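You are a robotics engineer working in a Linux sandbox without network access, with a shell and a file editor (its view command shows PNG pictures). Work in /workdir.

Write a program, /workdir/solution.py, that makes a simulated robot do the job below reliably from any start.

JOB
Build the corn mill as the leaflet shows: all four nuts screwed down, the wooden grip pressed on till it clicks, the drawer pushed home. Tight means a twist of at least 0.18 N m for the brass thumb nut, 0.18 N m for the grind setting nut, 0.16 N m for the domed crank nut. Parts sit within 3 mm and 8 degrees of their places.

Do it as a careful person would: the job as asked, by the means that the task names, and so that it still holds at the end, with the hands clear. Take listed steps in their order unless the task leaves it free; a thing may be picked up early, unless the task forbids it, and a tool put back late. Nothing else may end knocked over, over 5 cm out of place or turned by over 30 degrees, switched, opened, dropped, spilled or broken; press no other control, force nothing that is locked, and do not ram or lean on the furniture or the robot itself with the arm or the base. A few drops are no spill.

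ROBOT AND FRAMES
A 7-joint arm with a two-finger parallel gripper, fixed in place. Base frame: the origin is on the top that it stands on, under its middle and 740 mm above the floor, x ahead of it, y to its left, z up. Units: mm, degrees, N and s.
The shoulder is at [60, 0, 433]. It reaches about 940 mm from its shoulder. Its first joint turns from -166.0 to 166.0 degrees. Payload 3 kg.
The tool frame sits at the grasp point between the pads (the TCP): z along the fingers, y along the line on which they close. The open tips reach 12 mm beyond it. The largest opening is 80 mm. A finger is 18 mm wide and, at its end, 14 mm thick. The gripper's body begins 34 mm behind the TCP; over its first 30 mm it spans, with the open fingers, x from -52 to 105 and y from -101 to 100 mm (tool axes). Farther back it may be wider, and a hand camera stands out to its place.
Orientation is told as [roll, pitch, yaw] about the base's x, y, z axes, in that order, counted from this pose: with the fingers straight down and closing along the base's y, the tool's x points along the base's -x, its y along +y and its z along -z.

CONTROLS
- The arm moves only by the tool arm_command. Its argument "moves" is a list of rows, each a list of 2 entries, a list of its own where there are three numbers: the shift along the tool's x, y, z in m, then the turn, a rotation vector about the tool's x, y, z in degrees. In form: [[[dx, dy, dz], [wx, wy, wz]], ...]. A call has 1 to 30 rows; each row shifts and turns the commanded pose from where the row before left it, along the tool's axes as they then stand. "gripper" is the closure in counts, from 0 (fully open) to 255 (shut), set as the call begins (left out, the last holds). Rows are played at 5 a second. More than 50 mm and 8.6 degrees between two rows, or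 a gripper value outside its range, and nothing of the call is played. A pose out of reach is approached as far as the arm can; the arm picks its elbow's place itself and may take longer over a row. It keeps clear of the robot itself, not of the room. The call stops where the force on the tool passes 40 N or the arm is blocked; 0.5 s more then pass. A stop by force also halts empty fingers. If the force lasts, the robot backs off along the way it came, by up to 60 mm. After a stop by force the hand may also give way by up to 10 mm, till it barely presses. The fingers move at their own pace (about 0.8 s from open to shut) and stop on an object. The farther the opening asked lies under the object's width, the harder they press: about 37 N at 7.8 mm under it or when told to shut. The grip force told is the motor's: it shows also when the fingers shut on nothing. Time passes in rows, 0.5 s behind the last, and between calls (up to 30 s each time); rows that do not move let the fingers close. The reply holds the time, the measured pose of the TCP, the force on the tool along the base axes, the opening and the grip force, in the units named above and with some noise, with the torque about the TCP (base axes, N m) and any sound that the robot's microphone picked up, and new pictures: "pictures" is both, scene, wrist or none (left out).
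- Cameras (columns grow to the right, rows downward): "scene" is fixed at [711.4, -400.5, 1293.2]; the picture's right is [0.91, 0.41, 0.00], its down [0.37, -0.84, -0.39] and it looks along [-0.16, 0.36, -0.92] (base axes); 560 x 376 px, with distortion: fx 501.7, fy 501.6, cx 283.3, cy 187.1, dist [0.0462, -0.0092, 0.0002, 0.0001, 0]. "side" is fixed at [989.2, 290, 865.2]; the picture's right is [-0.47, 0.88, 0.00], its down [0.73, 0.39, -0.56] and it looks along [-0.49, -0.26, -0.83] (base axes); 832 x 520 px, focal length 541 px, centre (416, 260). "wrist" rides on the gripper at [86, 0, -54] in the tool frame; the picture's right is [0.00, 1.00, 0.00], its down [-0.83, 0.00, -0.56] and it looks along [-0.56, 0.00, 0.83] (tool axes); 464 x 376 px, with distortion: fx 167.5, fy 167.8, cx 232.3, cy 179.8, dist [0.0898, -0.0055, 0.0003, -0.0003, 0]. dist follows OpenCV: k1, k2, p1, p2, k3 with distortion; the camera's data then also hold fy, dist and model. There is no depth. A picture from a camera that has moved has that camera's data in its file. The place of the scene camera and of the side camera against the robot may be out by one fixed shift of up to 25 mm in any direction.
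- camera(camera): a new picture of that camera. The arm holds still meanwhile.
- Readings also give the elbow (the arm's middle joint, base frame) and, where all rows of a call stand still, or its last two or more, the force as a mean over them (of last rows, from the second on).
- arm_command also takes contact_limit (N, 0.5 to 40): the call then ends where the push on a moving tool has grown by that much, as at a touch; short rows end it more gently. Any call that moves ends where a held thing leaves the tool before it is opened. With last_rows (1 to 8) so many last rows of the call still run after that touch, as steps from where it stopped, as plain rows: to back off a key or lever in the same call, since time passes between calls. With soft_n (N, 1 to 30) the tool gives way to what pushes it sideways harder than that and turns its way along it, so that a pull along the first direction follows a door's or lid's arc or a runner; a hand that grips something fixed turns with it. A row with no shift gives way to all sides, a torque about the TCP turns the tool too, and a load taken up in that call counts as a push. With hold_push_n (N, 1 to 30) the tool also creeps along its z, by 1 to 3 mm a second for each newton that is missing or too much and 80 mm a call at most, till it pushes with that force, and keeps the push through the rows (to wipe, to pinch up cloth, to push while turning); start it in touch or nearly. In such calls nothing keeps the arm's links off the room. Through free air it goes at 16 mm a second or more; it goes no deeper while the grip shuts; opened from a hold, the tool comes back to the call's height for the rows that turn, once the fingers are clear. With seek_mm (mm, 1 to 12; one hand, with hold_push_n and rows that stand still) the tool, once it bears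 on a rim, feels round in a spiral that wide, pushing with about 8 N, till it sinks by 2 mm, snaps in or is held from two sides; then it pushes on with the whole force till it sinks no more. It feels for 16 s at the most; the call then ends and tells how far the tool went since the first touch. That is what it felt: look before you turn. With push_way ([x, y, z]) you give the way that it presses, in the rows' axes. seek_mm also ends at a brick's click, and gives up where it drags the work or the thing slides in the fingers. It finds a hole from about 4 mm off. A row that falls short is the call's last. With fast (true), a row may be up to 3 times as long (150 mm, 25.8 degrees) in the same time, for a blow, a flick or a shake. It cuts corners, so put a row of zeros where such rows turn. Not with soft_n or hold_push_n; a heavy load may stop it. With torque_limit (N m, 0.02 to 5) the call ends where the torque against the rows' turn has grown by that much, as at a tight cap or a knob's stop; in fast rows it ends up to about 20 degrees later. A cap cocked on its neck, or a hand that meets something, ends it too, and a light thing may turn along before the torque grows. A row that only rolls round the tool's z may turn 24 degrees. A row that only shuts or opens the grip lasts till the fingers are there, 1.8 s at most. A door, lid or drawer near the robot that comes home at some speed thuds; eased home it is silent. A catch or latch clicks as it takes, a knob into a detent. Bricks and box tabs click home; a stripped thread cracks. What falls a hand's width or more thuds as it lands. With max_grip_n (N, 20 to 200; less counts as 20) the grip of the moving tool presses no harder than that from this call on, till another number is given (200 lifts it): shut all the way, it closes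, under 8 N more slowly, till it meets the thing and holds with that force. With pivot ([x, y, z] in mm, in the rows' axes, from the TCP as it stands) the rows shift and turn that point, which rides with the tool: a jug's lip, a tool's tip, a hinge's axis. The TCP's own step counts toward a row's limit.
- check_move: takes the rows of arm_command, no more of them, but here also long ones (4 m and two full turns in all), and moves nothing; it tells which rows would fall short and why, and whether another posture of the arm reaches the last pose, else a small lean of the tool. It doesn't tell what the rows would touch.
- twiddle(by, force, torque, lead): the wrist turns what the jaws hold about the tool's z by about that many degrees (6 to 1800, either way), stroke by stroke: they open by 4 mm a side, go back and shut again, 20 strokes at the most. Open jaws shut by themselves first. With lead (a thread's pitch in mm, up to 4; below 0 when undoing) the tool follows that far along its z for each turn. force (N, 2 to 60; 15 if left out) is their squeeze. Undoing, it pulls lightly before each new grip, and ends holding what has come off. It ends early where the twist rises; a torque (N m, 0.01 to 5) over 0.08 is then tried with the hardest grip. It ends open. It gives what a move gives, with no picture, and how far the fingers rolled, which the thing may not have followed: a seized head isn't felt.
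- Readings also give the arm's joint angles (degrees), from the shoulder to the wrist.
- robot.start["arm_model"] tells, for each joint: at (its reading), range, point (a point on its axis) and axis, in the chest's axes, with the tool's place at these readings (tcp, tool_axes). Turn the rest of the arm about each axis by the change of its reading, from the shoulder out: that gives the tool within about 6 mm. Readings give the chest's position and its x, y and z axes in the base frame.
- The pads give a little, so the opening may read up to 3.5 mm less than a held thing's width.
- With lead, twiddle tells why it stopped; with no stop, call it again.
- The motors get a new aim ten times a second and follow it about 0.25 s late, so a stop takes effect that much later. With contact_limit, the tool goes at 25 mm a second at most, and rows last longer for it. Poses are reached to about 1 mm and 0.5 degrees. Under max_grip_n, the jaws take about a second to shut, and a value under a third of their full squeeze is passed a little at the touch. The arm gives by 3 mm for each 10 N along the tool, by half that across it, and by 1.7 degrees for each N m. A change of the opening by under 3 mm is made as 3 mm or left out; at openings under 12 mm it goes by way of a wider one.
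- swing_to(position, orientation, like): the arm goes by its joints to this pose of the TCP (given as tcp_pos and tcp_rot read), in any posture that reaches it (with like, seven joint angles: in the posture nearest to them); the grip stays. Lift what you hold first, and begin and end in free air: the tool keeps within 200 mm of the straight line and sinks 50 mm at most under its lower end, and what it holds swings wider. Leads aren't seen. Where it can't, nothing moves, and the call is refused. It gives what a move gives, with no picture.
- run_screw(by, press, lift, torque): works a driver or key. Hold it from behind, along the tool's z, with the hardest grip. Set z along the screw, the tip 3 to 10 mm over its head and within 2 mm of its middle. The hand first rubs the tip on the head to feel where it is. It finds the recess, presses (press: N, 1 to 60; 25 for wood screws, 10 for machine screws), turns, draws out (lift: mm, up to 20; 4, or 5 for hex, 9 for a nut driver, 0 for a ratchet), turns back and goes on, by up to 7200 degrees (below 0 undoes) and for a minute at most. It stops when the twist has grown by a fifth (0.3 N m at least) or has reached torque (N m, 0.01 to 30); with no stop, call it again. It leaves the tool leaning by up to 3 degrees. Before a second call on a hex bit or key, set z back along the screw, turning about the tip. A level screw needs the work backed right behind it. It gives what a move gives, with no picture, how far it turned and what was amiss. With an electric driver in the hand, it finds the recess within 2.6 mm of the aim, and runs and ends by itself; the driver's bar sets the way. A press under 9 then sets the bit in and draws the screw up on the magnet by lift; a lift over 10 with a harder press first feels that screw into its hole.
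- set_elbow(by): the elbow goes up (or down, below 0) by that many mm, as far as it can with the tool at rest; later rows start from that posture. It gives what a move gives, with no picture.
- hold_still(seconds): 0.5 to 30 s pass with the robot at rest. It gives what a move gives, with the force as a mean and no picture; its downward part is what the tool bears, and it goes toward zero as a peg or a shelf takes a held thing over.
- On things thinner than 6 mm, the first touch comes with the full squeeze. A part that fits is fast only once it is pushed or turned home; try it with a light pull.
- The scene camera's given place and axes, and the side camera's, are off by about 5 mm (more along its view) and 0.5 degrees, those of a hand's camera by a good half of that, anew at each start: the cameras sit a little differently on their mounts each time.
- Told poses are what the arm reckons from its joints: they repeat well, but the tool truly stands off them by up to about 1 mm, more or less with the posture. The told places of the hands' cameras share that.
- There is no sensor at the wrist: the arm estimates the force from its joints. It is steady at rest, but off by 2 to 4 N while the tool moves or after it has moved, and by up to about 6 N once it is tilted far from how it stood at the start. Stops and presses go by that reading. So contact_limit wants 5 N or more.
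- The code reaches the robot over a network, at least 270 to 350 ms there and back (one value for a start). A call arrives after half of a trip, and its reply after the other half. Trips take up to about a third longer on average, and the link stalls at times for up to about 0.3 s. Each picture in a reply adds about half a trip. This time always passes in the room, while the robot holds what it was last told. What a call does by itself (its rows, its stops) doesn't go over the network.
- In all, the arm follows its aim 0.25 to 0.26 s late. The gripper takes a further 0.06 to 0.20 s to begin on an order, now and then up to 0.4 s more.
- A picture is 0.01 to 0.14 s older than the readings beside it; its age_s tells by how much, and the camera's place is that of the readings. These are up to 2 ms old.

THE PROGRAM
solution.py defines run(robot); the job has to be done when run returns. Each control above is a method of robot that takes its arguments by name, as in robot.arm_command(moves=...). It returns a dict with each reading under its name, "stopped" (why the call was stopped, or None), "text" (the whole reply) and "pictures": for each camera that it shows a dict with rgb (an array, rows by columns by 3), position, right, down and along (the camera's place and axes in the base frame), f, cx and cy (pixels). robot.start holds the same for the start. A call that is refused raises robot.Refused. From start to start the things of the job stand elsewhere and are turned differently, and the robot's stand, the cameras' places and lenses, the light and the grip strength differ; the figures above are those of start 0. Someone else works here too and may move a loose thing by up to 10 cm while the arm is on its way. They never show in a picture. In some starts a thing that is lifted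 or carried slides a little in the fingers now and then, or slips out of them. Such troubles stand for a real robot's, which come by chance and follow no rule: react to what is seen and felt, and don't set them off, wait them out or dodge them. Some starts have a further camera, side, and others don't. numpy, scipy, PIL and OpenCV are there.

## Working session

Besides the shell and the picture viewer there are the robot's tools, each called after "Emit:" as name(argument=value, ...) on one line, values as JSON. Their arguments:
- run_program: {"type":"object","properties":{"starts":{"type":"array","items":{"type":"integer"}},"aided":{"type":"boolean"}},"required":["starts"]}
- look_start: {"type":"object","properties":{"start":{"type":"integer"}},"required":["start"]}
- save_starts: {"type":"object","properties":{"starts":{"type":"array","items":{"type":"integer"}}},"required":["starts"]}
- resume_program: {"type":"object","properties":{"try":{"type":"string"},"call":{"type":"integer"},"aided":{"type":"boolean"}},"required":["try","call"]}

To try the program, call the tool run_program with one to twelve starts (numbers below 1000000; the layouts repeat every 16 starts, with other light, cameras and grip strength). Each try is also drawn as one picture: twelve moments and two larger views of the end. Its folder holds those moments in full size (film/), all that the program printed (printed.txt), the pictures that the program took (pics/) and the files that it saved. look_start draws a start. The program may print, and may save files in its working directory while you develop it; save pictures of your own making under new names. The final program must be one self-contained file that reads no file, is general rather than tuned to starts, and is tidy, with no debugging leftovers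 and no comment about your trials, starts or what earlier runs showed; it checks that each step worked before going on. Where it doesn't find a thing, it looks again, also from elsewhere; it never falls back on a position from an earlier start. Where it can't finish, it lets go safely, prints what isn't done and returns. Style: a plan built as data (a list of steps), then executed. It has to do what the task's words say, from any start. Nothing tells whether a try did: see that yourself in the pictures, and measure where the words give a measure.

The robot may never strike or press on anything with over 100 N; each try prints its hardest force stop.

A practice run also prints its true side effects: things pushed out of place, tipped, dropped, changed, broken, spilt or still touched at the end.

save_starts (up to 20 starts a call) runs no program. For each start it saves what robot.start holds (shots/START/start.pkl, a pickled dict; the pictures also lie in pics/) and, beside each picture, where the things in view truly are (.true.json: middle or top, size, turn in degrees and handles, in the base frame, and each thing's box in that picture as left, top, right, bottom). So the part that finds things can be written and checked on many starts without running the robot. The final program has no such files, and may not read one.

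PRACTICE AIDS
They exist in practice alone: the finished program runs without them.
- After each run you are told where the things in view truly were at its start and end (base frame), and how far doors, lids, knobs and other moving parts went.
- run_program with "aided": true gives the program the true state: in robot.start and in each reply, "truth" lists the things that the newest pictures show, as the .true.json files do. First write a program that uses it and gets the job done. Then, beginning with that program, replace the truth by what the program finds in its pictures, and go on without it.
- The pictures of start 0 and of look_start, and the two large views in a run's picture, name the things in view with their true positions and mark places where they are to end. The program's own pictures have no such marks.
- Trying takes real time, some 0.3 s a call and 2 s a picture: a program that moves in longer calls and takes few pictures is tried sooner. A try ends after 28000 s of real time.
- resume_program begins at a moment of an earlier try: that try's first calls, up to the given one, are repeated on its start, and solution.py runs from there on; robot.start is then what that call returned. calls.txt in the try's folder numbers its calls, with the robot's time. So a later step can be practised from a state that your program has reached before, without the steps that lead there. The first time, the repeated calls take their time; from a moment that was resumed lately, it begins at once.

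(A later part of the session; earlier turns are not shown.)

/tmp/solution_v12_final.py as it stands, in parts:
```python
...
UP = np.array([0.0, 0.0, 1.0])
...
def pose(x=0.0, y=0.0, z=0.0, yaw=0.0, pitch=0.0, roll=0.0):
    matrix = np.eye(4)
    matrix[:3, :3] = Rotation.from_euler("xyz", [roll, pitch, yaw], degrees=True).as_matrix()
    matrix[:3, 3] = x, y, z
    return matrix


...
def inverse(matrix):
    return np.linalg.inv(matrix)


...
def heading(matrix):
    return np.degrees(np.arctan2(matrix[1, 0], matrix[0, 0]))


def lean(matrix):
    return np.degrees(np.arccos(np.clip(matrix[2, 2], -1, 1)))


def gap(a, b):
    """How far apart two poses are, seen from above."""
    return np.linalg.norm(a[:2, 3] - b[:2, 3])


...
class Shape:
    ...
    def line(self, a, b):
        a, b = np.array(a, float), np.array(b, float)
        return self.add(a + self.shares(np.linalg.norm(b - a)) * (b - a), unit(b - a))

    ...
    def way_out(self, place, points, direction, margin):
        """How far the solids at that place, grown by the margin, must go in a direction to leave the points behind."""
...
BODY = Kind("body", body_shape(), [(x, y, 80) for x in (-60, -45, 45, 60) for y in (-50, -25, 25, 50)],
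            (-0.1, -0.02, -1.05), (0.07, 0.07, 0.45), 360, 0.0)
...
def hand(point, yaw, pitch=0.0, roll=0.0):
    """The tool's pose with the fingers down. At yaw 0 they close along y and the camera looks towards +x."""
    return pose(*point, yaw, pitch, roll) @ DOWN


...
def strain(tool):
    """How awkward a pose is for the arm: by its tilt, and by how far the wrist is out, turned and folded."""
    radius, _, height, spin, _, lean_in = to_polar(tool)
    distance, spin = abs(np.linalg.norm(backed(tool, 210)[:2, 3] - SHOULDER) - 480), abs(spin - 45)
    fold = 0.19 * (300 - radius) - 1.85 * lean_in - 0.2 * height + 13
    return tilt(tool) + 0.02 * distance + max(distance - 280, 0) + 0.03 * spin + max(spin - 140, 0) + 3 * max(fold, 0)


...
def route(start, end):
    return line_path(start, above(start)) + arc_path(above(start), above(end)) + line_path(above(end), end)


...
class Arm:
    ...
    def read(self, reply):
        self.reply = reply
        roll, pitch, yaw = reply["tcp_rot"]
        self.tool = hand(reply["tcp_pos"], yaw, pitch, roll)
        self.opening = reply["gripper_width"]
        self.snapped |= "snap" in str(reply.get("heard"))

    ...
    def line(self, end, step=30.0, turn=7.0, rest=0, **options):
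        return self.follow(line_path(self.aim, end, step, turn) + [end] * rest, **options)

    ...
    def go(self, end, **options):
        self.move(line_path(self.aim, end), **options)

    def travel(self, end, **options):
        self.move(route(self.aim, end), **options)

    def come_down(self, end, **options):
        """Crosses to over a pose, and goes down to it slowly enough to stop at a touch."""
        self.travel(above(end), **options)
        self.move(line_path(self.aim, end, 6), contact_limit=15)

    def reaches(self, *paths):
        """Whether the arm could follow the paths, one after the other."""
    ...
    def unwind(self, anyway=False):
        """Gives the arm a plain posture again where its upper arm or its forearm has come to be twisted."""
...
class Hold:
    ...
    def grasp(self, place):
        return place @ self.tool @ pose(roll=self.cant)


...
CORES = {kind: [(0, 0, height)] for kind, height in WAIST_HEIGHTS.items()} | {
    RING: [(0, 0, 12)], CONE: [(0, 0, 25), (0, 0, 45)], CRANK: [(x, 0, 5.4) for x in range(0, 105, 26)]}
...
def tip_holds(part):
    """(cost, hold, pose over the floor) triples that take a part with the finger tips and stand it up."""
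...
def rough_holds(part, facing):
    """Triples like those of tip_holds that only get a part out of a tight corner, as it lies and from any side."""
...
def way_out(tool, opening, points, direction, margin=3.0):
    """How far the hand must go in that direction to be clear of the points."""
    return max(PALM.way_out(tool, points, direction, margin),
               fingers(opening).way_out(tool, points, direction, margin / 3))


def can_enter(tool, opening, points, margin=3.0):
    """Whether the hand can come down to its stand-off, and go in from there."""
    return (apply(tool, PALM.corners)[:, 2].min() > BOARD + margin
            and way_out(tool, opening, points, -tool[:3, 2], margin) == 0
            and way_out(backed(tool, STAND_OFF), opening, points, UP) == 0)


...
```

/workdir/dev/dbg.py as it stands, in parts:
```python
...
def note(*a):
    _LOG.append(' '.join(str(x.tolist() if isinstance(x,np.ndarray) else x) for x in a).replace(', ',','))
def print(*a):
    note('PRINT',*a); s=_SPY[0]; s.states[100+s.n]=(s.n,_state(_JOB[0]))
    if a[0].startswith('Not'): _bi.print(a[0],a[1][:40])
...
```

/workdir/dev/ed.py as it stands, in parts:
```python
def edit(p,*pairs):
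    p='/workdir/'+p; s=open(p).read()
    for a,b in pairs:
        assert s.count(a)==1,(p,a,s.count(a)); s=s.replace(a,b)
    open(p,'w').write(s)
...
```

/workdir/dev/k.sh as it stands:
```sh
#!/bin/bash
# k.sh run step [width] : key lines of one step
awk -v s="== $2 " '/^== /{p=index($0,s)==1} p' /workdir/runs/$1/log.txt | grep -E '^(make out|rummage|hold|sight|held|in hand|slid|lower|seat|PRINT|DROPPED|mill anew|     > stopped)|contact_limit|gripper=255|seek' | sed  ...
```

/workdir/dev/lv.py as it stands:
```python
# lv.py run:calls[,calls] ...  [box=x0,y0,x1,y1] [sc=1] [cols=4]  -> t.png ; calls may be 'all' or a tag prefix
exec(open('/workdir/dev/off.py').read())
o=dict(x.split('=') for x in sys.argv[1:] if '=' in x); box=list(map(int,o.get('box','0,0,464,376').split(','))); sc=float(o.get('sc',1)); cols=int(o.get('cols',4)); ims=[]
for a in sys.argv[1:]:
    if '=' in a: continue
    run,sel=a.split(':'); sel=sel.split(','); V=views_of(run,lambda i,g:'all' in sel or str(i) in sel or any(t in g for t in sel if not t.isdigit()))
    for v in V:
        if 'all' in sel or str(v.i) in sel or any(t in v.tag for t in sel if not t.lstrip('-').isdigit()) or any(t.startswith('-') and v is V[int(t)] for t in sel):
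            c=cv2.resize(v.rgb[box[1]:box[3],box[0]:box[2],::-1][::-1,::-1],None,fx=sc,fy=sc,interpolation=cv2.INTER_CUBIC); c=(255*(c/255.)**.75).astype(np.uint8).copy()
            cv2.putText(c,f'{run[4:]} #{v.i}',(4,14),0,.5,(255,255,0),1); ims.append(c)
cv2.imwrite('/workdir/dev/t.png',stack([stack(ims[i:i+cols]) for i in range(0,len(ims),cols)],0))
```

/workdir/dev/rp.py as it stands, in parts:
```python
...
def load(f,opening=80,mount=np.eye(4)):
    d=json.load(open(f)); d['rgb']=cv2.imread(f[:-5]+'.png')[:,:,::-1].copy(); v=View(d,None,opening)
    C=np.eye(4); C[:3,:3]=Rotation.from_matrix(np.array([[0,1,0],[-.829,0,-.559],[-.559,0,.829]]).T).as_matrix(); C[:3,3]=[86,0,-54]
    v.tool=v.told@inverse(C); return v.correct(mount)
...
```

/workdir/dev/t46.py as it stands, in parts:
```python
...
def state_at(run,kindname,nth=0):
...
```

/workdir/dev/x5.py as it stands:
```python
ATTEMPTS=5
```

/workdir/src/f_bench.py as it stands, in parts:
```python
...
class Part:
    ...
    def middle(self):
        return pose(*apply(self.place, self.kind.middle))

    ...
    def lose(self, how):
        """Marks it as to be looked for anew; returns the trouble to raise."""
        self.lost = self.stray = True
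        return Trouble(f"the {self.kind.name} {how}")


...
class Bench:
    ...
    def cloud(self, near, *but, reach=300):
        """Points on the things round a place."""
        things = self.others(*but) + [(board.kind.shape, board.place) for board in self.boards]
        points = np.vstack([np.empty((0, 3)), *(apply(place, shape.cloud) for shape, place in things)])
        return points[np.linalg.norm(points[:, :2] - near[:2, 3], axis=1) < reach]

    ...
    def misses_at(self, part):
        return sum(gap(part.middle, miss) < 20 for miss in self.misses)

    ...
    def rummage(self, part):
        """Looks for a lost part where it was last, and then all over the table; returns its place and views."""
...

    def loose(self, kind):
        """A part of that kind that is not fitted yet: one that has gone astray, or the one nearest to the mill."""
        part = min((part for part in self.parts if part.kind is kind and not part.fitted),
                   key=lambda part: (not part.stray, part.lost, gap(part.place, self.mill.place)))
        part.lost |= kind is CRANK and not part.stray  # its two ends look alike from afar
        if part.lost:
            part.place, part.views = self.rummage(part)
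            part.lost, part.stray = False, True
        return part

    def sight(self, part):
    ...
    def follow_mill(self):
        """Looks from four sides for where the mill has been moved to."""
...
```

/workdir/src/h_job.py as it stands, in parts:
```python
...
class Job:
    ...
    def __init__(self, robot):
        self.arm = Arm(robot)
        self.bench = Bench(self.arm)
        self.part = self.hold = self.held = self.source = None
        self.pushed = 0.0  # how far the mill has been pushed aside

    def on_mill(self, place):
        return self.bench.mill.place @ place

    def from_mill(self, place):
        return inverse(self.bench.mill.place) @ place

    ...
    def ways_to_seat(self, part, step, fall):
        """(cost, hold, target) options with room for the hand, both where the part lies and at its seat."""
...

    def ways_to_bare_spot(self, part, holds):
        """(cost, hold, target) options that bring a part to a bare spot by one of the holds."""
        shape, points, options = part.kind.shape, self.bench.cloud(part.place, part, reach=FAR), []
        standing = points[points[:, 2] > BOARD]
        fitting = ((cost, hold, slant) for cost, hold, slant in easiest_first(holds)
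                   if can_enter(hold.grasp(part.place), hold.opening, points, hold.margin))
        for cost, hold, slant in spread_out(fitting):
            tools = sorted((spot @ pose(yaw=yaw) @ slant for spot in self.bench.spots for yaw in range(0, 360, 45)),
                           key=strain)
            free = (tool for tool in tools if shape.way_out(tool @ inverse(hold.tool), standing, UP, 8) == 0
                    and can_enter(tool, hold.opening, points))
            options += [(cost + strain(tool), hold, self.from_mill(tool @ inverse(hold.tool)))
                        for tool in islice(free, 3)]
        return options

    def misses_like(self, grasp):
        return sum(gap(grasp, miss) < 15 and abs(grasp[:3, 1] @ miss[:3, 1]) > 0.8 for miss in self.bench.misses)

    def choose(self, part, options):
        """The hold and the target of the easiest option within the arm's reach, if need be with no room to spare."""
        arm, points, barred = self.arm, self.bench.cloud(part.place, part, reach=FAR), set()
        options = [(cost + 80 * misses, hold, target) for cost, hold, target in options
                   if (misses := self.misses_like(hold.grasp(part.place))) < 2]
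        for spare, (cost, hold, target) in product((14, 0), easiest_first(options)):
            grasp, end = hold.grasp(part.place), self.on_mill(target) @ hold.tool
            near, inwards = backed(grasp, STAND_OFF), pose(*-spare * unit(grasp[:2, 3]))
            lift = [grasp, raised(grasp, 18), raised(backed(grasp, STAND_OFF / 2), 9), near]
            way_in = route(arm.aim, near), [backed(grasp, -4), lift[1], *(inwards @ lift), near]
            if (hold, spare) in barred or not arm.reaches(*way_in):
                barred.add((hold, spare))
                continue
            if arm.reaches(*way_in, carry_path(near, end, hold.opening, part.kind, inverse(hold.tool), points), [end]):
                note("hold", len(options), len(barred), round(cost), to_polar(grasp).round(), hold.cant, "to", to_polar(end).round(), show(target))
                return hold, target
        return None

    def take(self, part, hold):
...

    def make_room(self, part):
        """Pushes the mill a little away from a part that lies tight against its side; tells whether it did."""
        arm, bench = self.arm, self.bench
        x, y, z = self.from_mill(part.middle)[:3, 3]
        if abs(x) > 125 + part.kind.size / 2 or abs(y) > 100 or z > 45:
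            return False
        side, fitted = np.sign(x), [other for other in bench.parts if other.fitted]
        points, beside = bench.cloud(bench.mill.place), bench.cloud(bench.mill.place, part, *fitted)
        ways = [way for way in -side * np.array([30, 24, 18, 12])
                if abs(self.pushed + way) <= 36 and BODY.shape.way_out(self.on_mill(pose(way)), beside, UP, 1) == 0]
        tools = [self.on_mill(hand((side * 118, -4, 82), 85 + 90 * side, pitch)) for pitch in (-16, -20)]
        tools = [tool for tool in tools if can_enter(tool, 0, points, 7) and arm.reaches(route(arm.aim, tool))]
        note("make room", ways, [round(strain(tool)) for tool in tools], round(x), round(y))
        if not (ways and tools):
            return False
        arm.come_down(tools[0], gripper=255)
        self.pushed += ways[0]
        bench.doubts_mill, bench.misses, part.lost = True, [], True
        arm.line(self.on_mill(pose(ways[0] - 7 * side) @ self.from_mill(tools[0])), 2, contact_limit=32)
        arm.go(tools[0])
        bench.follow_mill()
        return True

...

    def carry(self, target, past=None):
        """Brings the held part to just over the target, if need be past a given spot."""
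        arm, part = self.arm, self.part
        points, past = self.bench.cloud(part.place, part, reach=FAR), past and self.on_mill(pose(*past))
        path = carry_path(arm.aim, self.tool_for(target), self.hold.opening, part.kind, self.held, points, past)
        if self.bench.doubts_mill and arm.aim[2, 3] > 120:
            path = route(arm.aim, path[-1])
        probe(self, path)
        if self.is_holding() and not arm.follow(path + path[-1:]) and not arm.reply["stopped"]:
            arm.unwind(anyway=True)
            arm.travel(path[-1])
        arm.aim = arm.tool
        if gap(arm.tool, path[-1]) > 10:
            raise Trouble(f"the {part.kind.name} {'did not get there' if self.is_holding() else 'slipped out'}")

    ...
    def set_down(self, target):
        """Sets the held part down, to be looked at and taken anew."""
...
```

```bash
cd /workdir && python3 - <<'E'
import pickle
L=pickle.load(open('/workdir/runs/032_start3/log.pkl','rb'))
for i in (67,69,70,*range(114,126)):
    r=L[i][1]
    if 'joint angles' in r: print(i,r['joint angles'],r['tcp_pos'],r['tcp_rot'],r['wrist_force'],r['elbow'])
E
sed -n '/^#116 /,/^#123 /p' runs/032_start3/log.txt | grep -vE '^(E|sight|make)' | cut -c1-200; python3 dev/lv.py 032_start3:118,120 sc=1.6 cols=2; grep -c . /dev/null; bash dev/k.sh 032_start3 3 130 | grep -E '^(hold|PRINT)'; grep -c check_move runs/032_start3/log.txt runs/032_start13/log.txt
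```

```text
67 [-139.0, -32.9, 65.2, 159.4, 66.5, 39.0, -76.1] [130.2, -388.7, 295.2] [0.1, -16.1, -52.9] [1.3, -0.3, 0.0] [217.0, 37.0, 717.1]
69 [-163.7, -90.4, 116.6, 150.8, 130.2, 76.8, -88.0] [131.7, -389.0, 81.8] [0.1, -16.1, -52.9] [-0.1, -0.9, -0.8] [384.1, 18.0, 394.0]
70 [-163.8, -93.6, 114.4, 146.9, 128.1, 78.1, -84.1] [149.6, -411.0, 84.2] [0.0, -15.2, -52.3] [-12.2, 20.3, 5.1] [381.9, 15.0, 378.9]
116 [-163.8, -73.3, 110.0, 150.0, 98.5, 65.6, -83.9] [145.7, -359.9, 119.8] [-0.1, 0.3, -48.7] [-2.2, -1.8, -1.5] [379.9, 12.1, 497.0]
117 [-163.8, -79.8, 113.8, 148.2, 104.9, 68.9, -83.9] [145.7, -359.7, 90.8] [-0.1, 0.3, -48.6] [0.1, 0.1, 0.9] [385.1, 15.9, 456.0]
119 [-163.8, -86.1, 118.8, 145.4, 112.1, 70.3, -82.6] [146.3, -360.3, 52.9] [-0.5, 0.0, -49.3] [-0.2, 0.0, 0.1] [385.1, 20.0, 415.0]
121 [-163.6, -87.9, 121.3, 143.8, 114.4, 68.5, -79.9] [146.7, -360.7, 35.6] [-1.8, 0.2, -51.1] [-0.9, -0.8, 0.0] [384.0, 21.9, 402.2]
122 [-163.7, -87.8, 121.3, 143.8, 114.3, 68.5, -79.5] [146.7, -360.6, 35.6] [-1.8, 0.2, -51.6] [-1.1, -0.6, -1.9] [384.1, 20.9, 402.1]
123 [-163.7, -87.8, 121.3, 143.8, 114.3, 68.5, -79.4] [146.7, -360.7, 35.6] [-1.8, 0.2, -51.6] [-1.2, -0.6, -1.8] [384.1, 20.9, 402.1]
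124 [-159.5, -83.3, 111.4, 149.8, 104.8, 71.8, -78.5] [148.5, -358.9, 105.6] [-1.8, 0.2, -51.6] [-1.4, 0.3, -0.7] [384.1, 39.1, 439.9]
125 [-151.9, -79.4, 78.3, 153.8, 74.2, 83.9, -74.5] [149.1, -358.0, 295.2] [-1.8, 0.2, -51.6] [-0.8, -1.3, -2.2] [369.0, 74.3, 507.0]
#116 arm30 gripper=169 t328 p[145.7,-359.9,119.8] r[-0.1,0.3,-48.7] F[-2.2,-1.8,-1.5] M0.18 w27.1 g0.1 j7 -84 ez497
#117 arm2 gripper=169 t329 p[145.7,-359.7,90.8] r[-0.1,0.3,-48.6] F[0.1,0.1,0.9] M0.02 w27.1 g0.0 j7 -84 ez456
landed [-0.2,0.4,-0.3] [0.1,0.3,0.1]
#118 camera camera=wrist
#119 arm3 gripper=169 t332 p[146.3,-360.3,52.9] r[-0.5,0.0,-49.3] F[-0.2,0.0,0.1] M0.06 w27.1 g0.0 j7 -83 ez415
landed [0.1,-0.3,-0.1] [-0.1,-0.1,-0.2]
#120 camera camera=wrist
#121 arm9 contact_limit=8 t346 p[146.7,-360.7,35.6] r[-1.8,0.2,-51.1] F[-0.9,-0.8,0.0] M0.09 w27.1 g0.0 j7 -80 ez402
     > stopped in row 7: the force on the tool changed by as much as was asked; the commanded pose now lies on the row's line,as far along as the tool got
#122 arm1 gripper=169 t347 p[146.7,-360.6,35.6] r[-1.8,0.2,-51.6] F[-1.1,-0.6,-1.9] M0.04 w27.1 g0.1 j7 -80 ez402
PRINT put the spring on the spindle: the spring did not come between the jaws
#123 arm3  t348 p[146.7,-360.7,35.6] r[-1.8,0.2,-51.6] F[-1.2,-0.6,-1.8] M0.04 w27.1 g0.1 j7 -79 ez402
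0
hold 78 0 37 [301,-63,22,33,0,0] 0 to [501,-73,161,55,0,0] [0,0,147] yaw -120 lean 0.0
PRINT the spring slipped out
hold 9 0 -12 [370,-77,21,28,0,0] 0 to [724,-57,24,-37,0,-0] [-243.7,-107.1,16.5] yaw 24.7 lean 85.6
PRINT the spring did not come between the jaws
PRINT the spring lies where the hand cannot get at it
PRINT the spring lies where the hand cannot get at it
PRINT the spring lies where the hand cannot get at it
PRINT put the spring on the spindle; put the hopper on its studs; set the second thumb nut on its stud
runs/032_start3/log.txt:6
runs/032_start13/log.txt:18
```

```bash
cd /workdir && python3 - <<'E'
import pickle
L=pickle.load(open('/workdir/runs/032_start3/log.pkl','rb'))
for i in (*range(60,68),*range(71,78),*range(106,117)):
    r=L[i][1]
    if 'joint angles' in r: print(i,[round(x) for x in r['joint angles']],[round(x) for x in r['tcp_pos']],[round(x) for x in r['tcp_rot']],round(r['elbow'][2]))
E
for r in runs/028_* runs/030_* runs/032_*; do echo -n "${r#runs/}:$(grep -oE ' ez[0-9]+' $r/log.txt | cut -c4- | sort -n | head -1)/$(grep -c ' swi' $r/log.txt) "; done; echo; for r in runs/029_* runs/031_*; do echo -n "$(grep -c swing_to $r/calls.txt) "; done
```

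```text
61 [-95, 12, 14, 160, -19, 10, -36] [146, -358, 153] [0, 0, -27] 727
63 [-121, 15, 34, 158, -41, 13, -131] [146, -358, 154] [0, 0, 84] 721
67 [-139, -33, 65, 159, 66, 39, -76] [130, -389, 295] [0, -16, -53] 717
71 [-164, -91, 117, 151, 130, 77, -88] [131, -388, 82] [0, -16, -53] 391
72 [-157, -78, 78, 157, 91, 81, -84] [131, -389, 295] [0, -16, -53] 517
73 [-157, -78, 78, 157, 90, 81, -84] [131, -389, 296] [0, -16, -53] 517
74 [-157, 9, 79, 124, -11, 55, -37] [157, -531, 380] [0, 0, -35] 743
75 [-157, 9, 79, 124, -11, 54, -37] [157, -531, 380] [0, 0, -35] 743
76 [-89, 2, 9, 124, 0, 54, -45] [157, -531, 380] [0, 0, -35] 746
77 [-79, 3, 6, 136, 0, 41, 70] [207, -479, 300] [0, 0, -143] 744
106 [-49, 31, -19, 108, 14, 43, -10] [316, -583, 230] [0, 0, -66] 662
108 [-54, 17, -14, 158, 33, 7, 36] [146, -358, 133] [0, 0, -137] 713
110 [-80, 16, 2, 159, -6, 5, -45] [145, -359, 132] [0, 0, -27] 715
112 [-104, 18, 18, 157, -41, 8, -130] [145, -359, 132] [0, 0, 83] 709
116 [-164, -73, 110, 150, 98, 66, -84] [146, -360, 120] [0, 0, -49] 497
028_start424:414/3 028_start425:403/23 028_start426:443/4 028_start427:344/11 028_start428:376/10 028_start429:446/3 028_start430:430/1 028_start431:429/3 028_start432:474/17 028_start433:412/2 028_start434:341/13 028_start435:439/1 030_start0:504/3 030_start1:434/2 030_start10:484/1 030_start12:350/9 030_start2:601/5 030_start3:347/15 030_start4:362/4 030_start5:346/5 030_start6:435/10 030_start7:341/10 030_start8:345/6 030_start9:347/2 032_start0:349/17 032_start1:385/1 032_start10:347/20 032_start13:620/5 032_start2:345/11 032_start3:379/4 032_start4:347/8 032_start7:415/2 
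9 1 2 1 25 1 2 8 1 1 3 0 2 0 2 2 1 1 2 1 2 1 3 2 
```

```bash
cd /workdir; md5sum solution.py; python3 dev/lv.py 032_start3:118,120 sc=1.4 cols=2; python3 - <<'E'
import pickle
L=pickle.load(open('/workdir/runs/032_start3/log.pkl','rb'))
for i in (120,127,129,131):
    for t in L[i][1].get('truth') or []:
        if 'spring' in t['name'] or 'cone' in t['name']: print(i,{k:v for k,v in t.items() if k!='box'})
E
```

```text
a6ec2a97c23609a1493719dfa51724fd  solution.py
120 {'name': 'burr spring', 'centre': [146.0, -360.0, 16.0], 'size': [18.0, 18.0, 16.0], 'yaw': 111.0, 'tilt': 90, 'foot_top_z': [5.0, 28.0]}
120 {'name': 'cone burr', 'centre': [113.0, -347.0, 35.0], 'size': [35.0, 33.0, 54.0], 'yaw': 134.0, 'tilt': 0, 'foot_top_z': [8.0, 62.0]}
127 {'name': 'burr spring', 'centre': [146.0, -360.0, 16.0], 'size': [18.0, 18.0, 16.0], 'yaw': 111.0, 'tilt': 90, 'foot_top_z': [5.0, 28.0]}
127 {'name': 'cone burr', 'centre': [113.0, -347.0, 35.0], 'size': [35.0, 33.0, 54.0], 'yaw': 134.0, 'tilt': 0, 'foot_top_z': [8.0, 62.0]}
129 {'name': 'burr spring', 'centre': [146.0, -360.0, 16.0], 'size': [18.0, 18.0, 16.0], 'yaw': 111.0, 'tilt': 90, 'foot_top_z': [5.0, 28.0]}
129 {'name': 'cone burr', 'centre': [113.0, -347.0, 35.0], 'size': [35.0, 33.0, 54.0], 'yaw': 134.0, 'tilt': 0, 'foot_top_z': [8.0, 62.0]}
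131 {'name': 'burr spring', 'centre': [146.0, -360.0, 16.0], 'size': [18.0, 18.0, 16.0], 'yaw': 111.0, 'tilt': 90, 'foot_top_z': [5.0, 28.0]}
131 {'name': 'cone burr', 'centre': [113.0, -347.0, 35.0], 'size': [35.0, 33.0, 54.0], 'yaw': 134.0, 'tilt': 0, 'foot_top_z': [8.0, 62.0]}
```

View /workdir/dev/t.png

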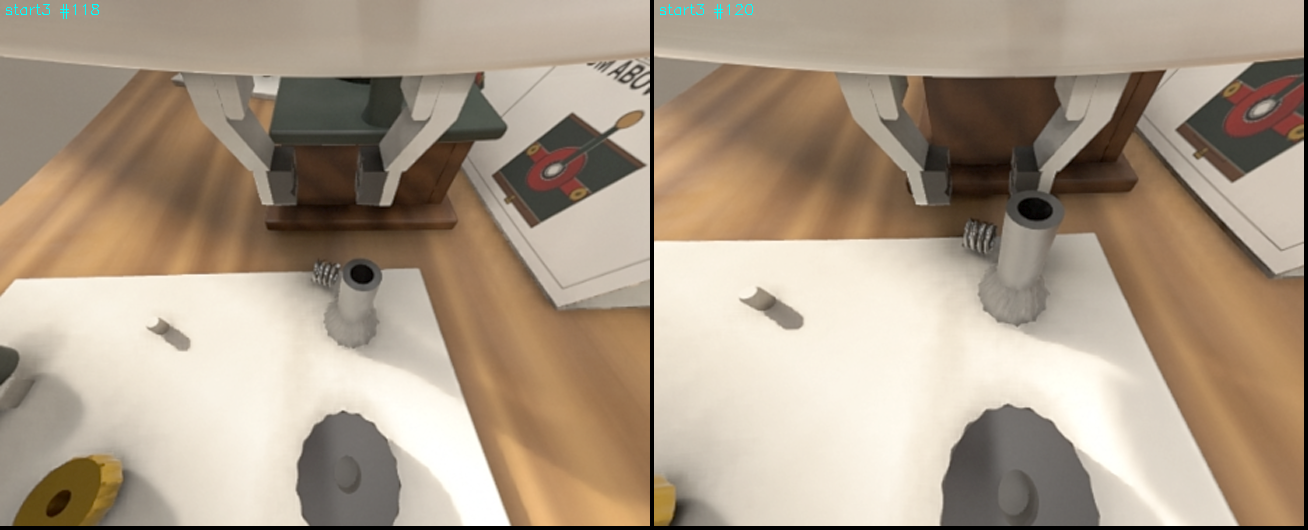

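```bash
cd /workdir && python3 - <<'E'
import sys; sys.path.insert(0,'dev')
from ed import edit
s=open('src/h_job.py').read()
a=s.index('    def make_room'); b=s.index('    def carry(')
s=s[:a]+'''    def set_aside(self, part, away_from=()):
        """Brings a part to a bare spot, as upright as can be; tells whether there was a hold for that."""
        for holds in (tip_holds(part), rough_holds(part, heading(self.bench.mill.place))) if part.kind in CORES else ():
            spots = [spot for spot in self.bench.spots if all(gap(spot, other.middle) > 130 for other in away_from)]
            if choice := self.choose(part, self.ways_to_bare_spot(part, holds, spots)):
                self.take(part, choice[0])
                self.set_down(choice[1])
                return True
        return False

    def push_mill_from(self, part):
        """Pushes the mill a little away from a part that lies tight against its side; tells whether it did."""
        arm, bench = self.arm, self.bench
        x, y, z = self.from_mill(part.middle)[:3, 3]
        if abs(x) > 125 + part.kind.size / 2 or abs(y) > 100 or z > 45:
            return False
        side, fitted = np.sign(x), [other for other in bench.parts if other.fitted]
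        points, beside = bench.cloud(bench.mill.place), bench.cloud(bench.mill.place, part, *fitted)
        ways = [way for way in -side * np.array([30, 24, 18, 12])
                if abs(self.pushed + way) <= 36 and BODY.shape.way_out(self.on_mill(pose(way)), beside, UP, 1) == 0]
        tools = [self.on_mill(hand((side * 118, -4, 82), 85 + 90 * side, pitch)) for pitch in (-12, -16, -20)]
        tools = (tool for tool in tools if can_enter(tool, 0, points, 7) and arm.reaches(route(arm.aim, tool)))
        tool = next(tools, None) if ways else None
        note("make room", ways, tool is not None, round(x), round(y))
        if tool is None:
            return False
        arm.come_down(tool, gripper=255)
        self.pushed += ways[0]
        bench.doubts_mill, bench.misses, part.lost = True, [], True
        arm.line(self.on_mill(pose(ways[0] - 10 * side) @ self.from_mill(tool)), 1.5, contact_limit=38)
        arm.go(tool)
        bench.follow_mill()
        return True

    def clear_round(self, part):
        """Sets aside a loose part that stands close to the given one, the tallest first; tells whether it did."""
        near = [other for other in self.bench.parts
                if other is not part and not (other.fitted or other.lost) and gap(other.middle, part.middle) < 115]
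        for other in sorted(near, key=lambda other: gap(other.middle, part.middle) - 4 * other.middle[2, 3]):
            if self.set_aside(other, [part]):
                self.bench.misses = []
                self.bench.find_again(other)
                return True
        return False

    def fetch(self, step):
        """Takes a part for the step, after standing it up where it lies badly; returns its target."""
        for fall in [step.fall] + 7 * [step.fall + step.fall_at_need]:
            part = self.bench.loose(step.kind)
            self.arm.unwind()
            if self.bench.misses_at(part) > 2 and self.push_mill_from(part):
                continue
            is_on_pin = gap(part.place, self.on_mill(step.seat)) < 12
            is_ready = lean(part.place) < (50 if part.kind.period >= 180 or is_on_pin else 8)
            if choice := is_ready and self.choose(part, self.ways_to_seat(part, step, fall)):
                self.take(part, choice[0])
                return choice[1]
            if not (self.set_aside(part) or fall < step.fall + step.fall_at_need
                    or self.push_mill_from(part) or self.clear_round(part)):
                break
        self.bench.misses.append(part.middle)
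        self.patience += 2
        raise part.lose("lies where the hand cannot get at it")

'''+s[b:]
open('src/h_job.py','w').write(s)
edit('src/h_job.py',
("        self.pushed = 0.0  # how far the mill has been pushed aside\n","        self.pushed = 0.0  # how far the mill has been pushed aside\n        self.patience = 2  # after how many misses a grasp is given up\n"),
('''    def ways_to_bare_spot(self, part, holds):
        """(cost, hold, target) options that bring a part to a bare spot by one of the holds."""''','''    def ways_to_bare_spot(self, part, holds, spots):
        """(cost, hold, target) options that bring a part to one of the spots by one of the holds."""'''),
('''                   if can_enter(hold.grasp(part.place), hold.opening, points, hold.margin))''','''                   if can_enter(hold.grasp(part.place), hold.opening, points, hold.margin)
                   and self.misses_like(hold.grasp(part.place)) < self.patience)'''),
('''            tools = sorted((spot @ pose(yaw=yaw) @ slant for spot in self.bench.spots for yaw in range(0, 360, 45)),
                           key=strain)''','''            tools = sorted((spot @ pose(yaw=yaw) @ slant for spot in spots for yaw in range(0, 360, 45)), key=strain)'''),
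("if (misses := self.misses_like(hold.grasp(part.place))) < 2]","if (misses := self.misses_like(hold.grasp(part.place))) < self.patience]"),
('''            arm.unwind(anyway=True)
            arm.travel(path[-1])''','''            self.bench.misses.append(self.source @ inverse(self.held))
            arm.unwind(anyway=True)
            arm.travel(path[-1])'''))
edit('src/f_bench.py',
('''        if part.lost:
            part.place, part.views = self.rummage(part)
            part.lost, part.stray = False, True
        return part
''','''        if part.lost:
            self.find_again(part)
        return part
'''),
('''    def loose(self, kind):''','''    def find_again(self, part):
        part.place, part.views = self.rummage(part)
        part.lost, part.stray = False, True

    def loose(self, kind):'''))
E
cat > dev/t54.py <<'E'
exec(open('/workdir/dev/t46.py').read().split("if __name__")[0])
for run,k in [('032_start3','spring'),('032_start13','spring'),('030_start2','cone burr'),('030_start4','domed nut'),('030_start7','ring burr')]:
    job,part,s=state_at(run,k); job.patience=2; b=job.bench; t0=time.time()
    def n(p,spots): return [(len(o),min([round(strain(x[1].grasp(p.place))) for x in o],default=None)) for o in (job.ways_to_bare_spot(p,H,spots) for H in (tip_holds(p),rough_holds(p,heading(b.mill.place))))]
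    print(run,k,round(s,2),job.from_mill(part.middle)[:3,3].round(),round(lean(part.place)),n(part,b.spots),len(b.spots))
    near=[o for o in b.parts if o is not part and not o.fitted and gap(o.middle,part.middle)<115]
    for o in sorted(near,key=lambda o:gap(o.middle,part.middle)-4*o.middle[2,3]):
        if o.kind not in CORES: print('   stays',o.kind.name); continue
        w=n(o,[s for s in b.spots if gap(s,part.middle)>130]); o.lost=True
        print('   without',o.kind.name,round(gap(o.middle,part.middle)),w,'->',n(part,b.spots),round(time.time()-t0))
E
timeout 560 python3 dev/t54.py
```

```text
032_start3 spring 0.81 [153.  27.   5.] 9 [(0, None), (0, None)] 16
   without cone burr 55 [(48, 3), (0, None)] -> [(3, 222), (39, 49)] 10
032_start13 spring 1.34 [120.  31.   8.] 0 [(0, None), (0, None)] 16
   without cone burr 88 [(48, 2), (0, None)] -> [(0, None), (6, 165)] 11
030_start2 cone burr 1.33 [122.  76.  12.] 99 [(0, None), (0, None)] 16
030_start4 domed nut 0.97 [-111.   -1.   13.] 149 [(3, 40), (12, 52)] 15
030_start7 ring burr 1.22 [-125.    6.   17.] 13 [(0, None), (12, 54)] 16
```

```bash
cd /workdir && cp -r src /tmp/src_v13a && A='[0,3,4,5,6,7,9,11,0.45]' && B='[0,3,4,5,6,11,12,13,14,0.45]' && python3 dev/mk.py by="{0:$A,1:$B,2:$A,3:$B,4:$A,5:$A,6:$B,9:$A,11:$A,12:$A,14:$B,15:$A}" drop=0 seed=5 extra=x5.py; awk 'length>120' src/*.py | grep -v 'note('
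```

```text
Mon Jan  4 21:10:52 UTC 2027
2290 lines
```

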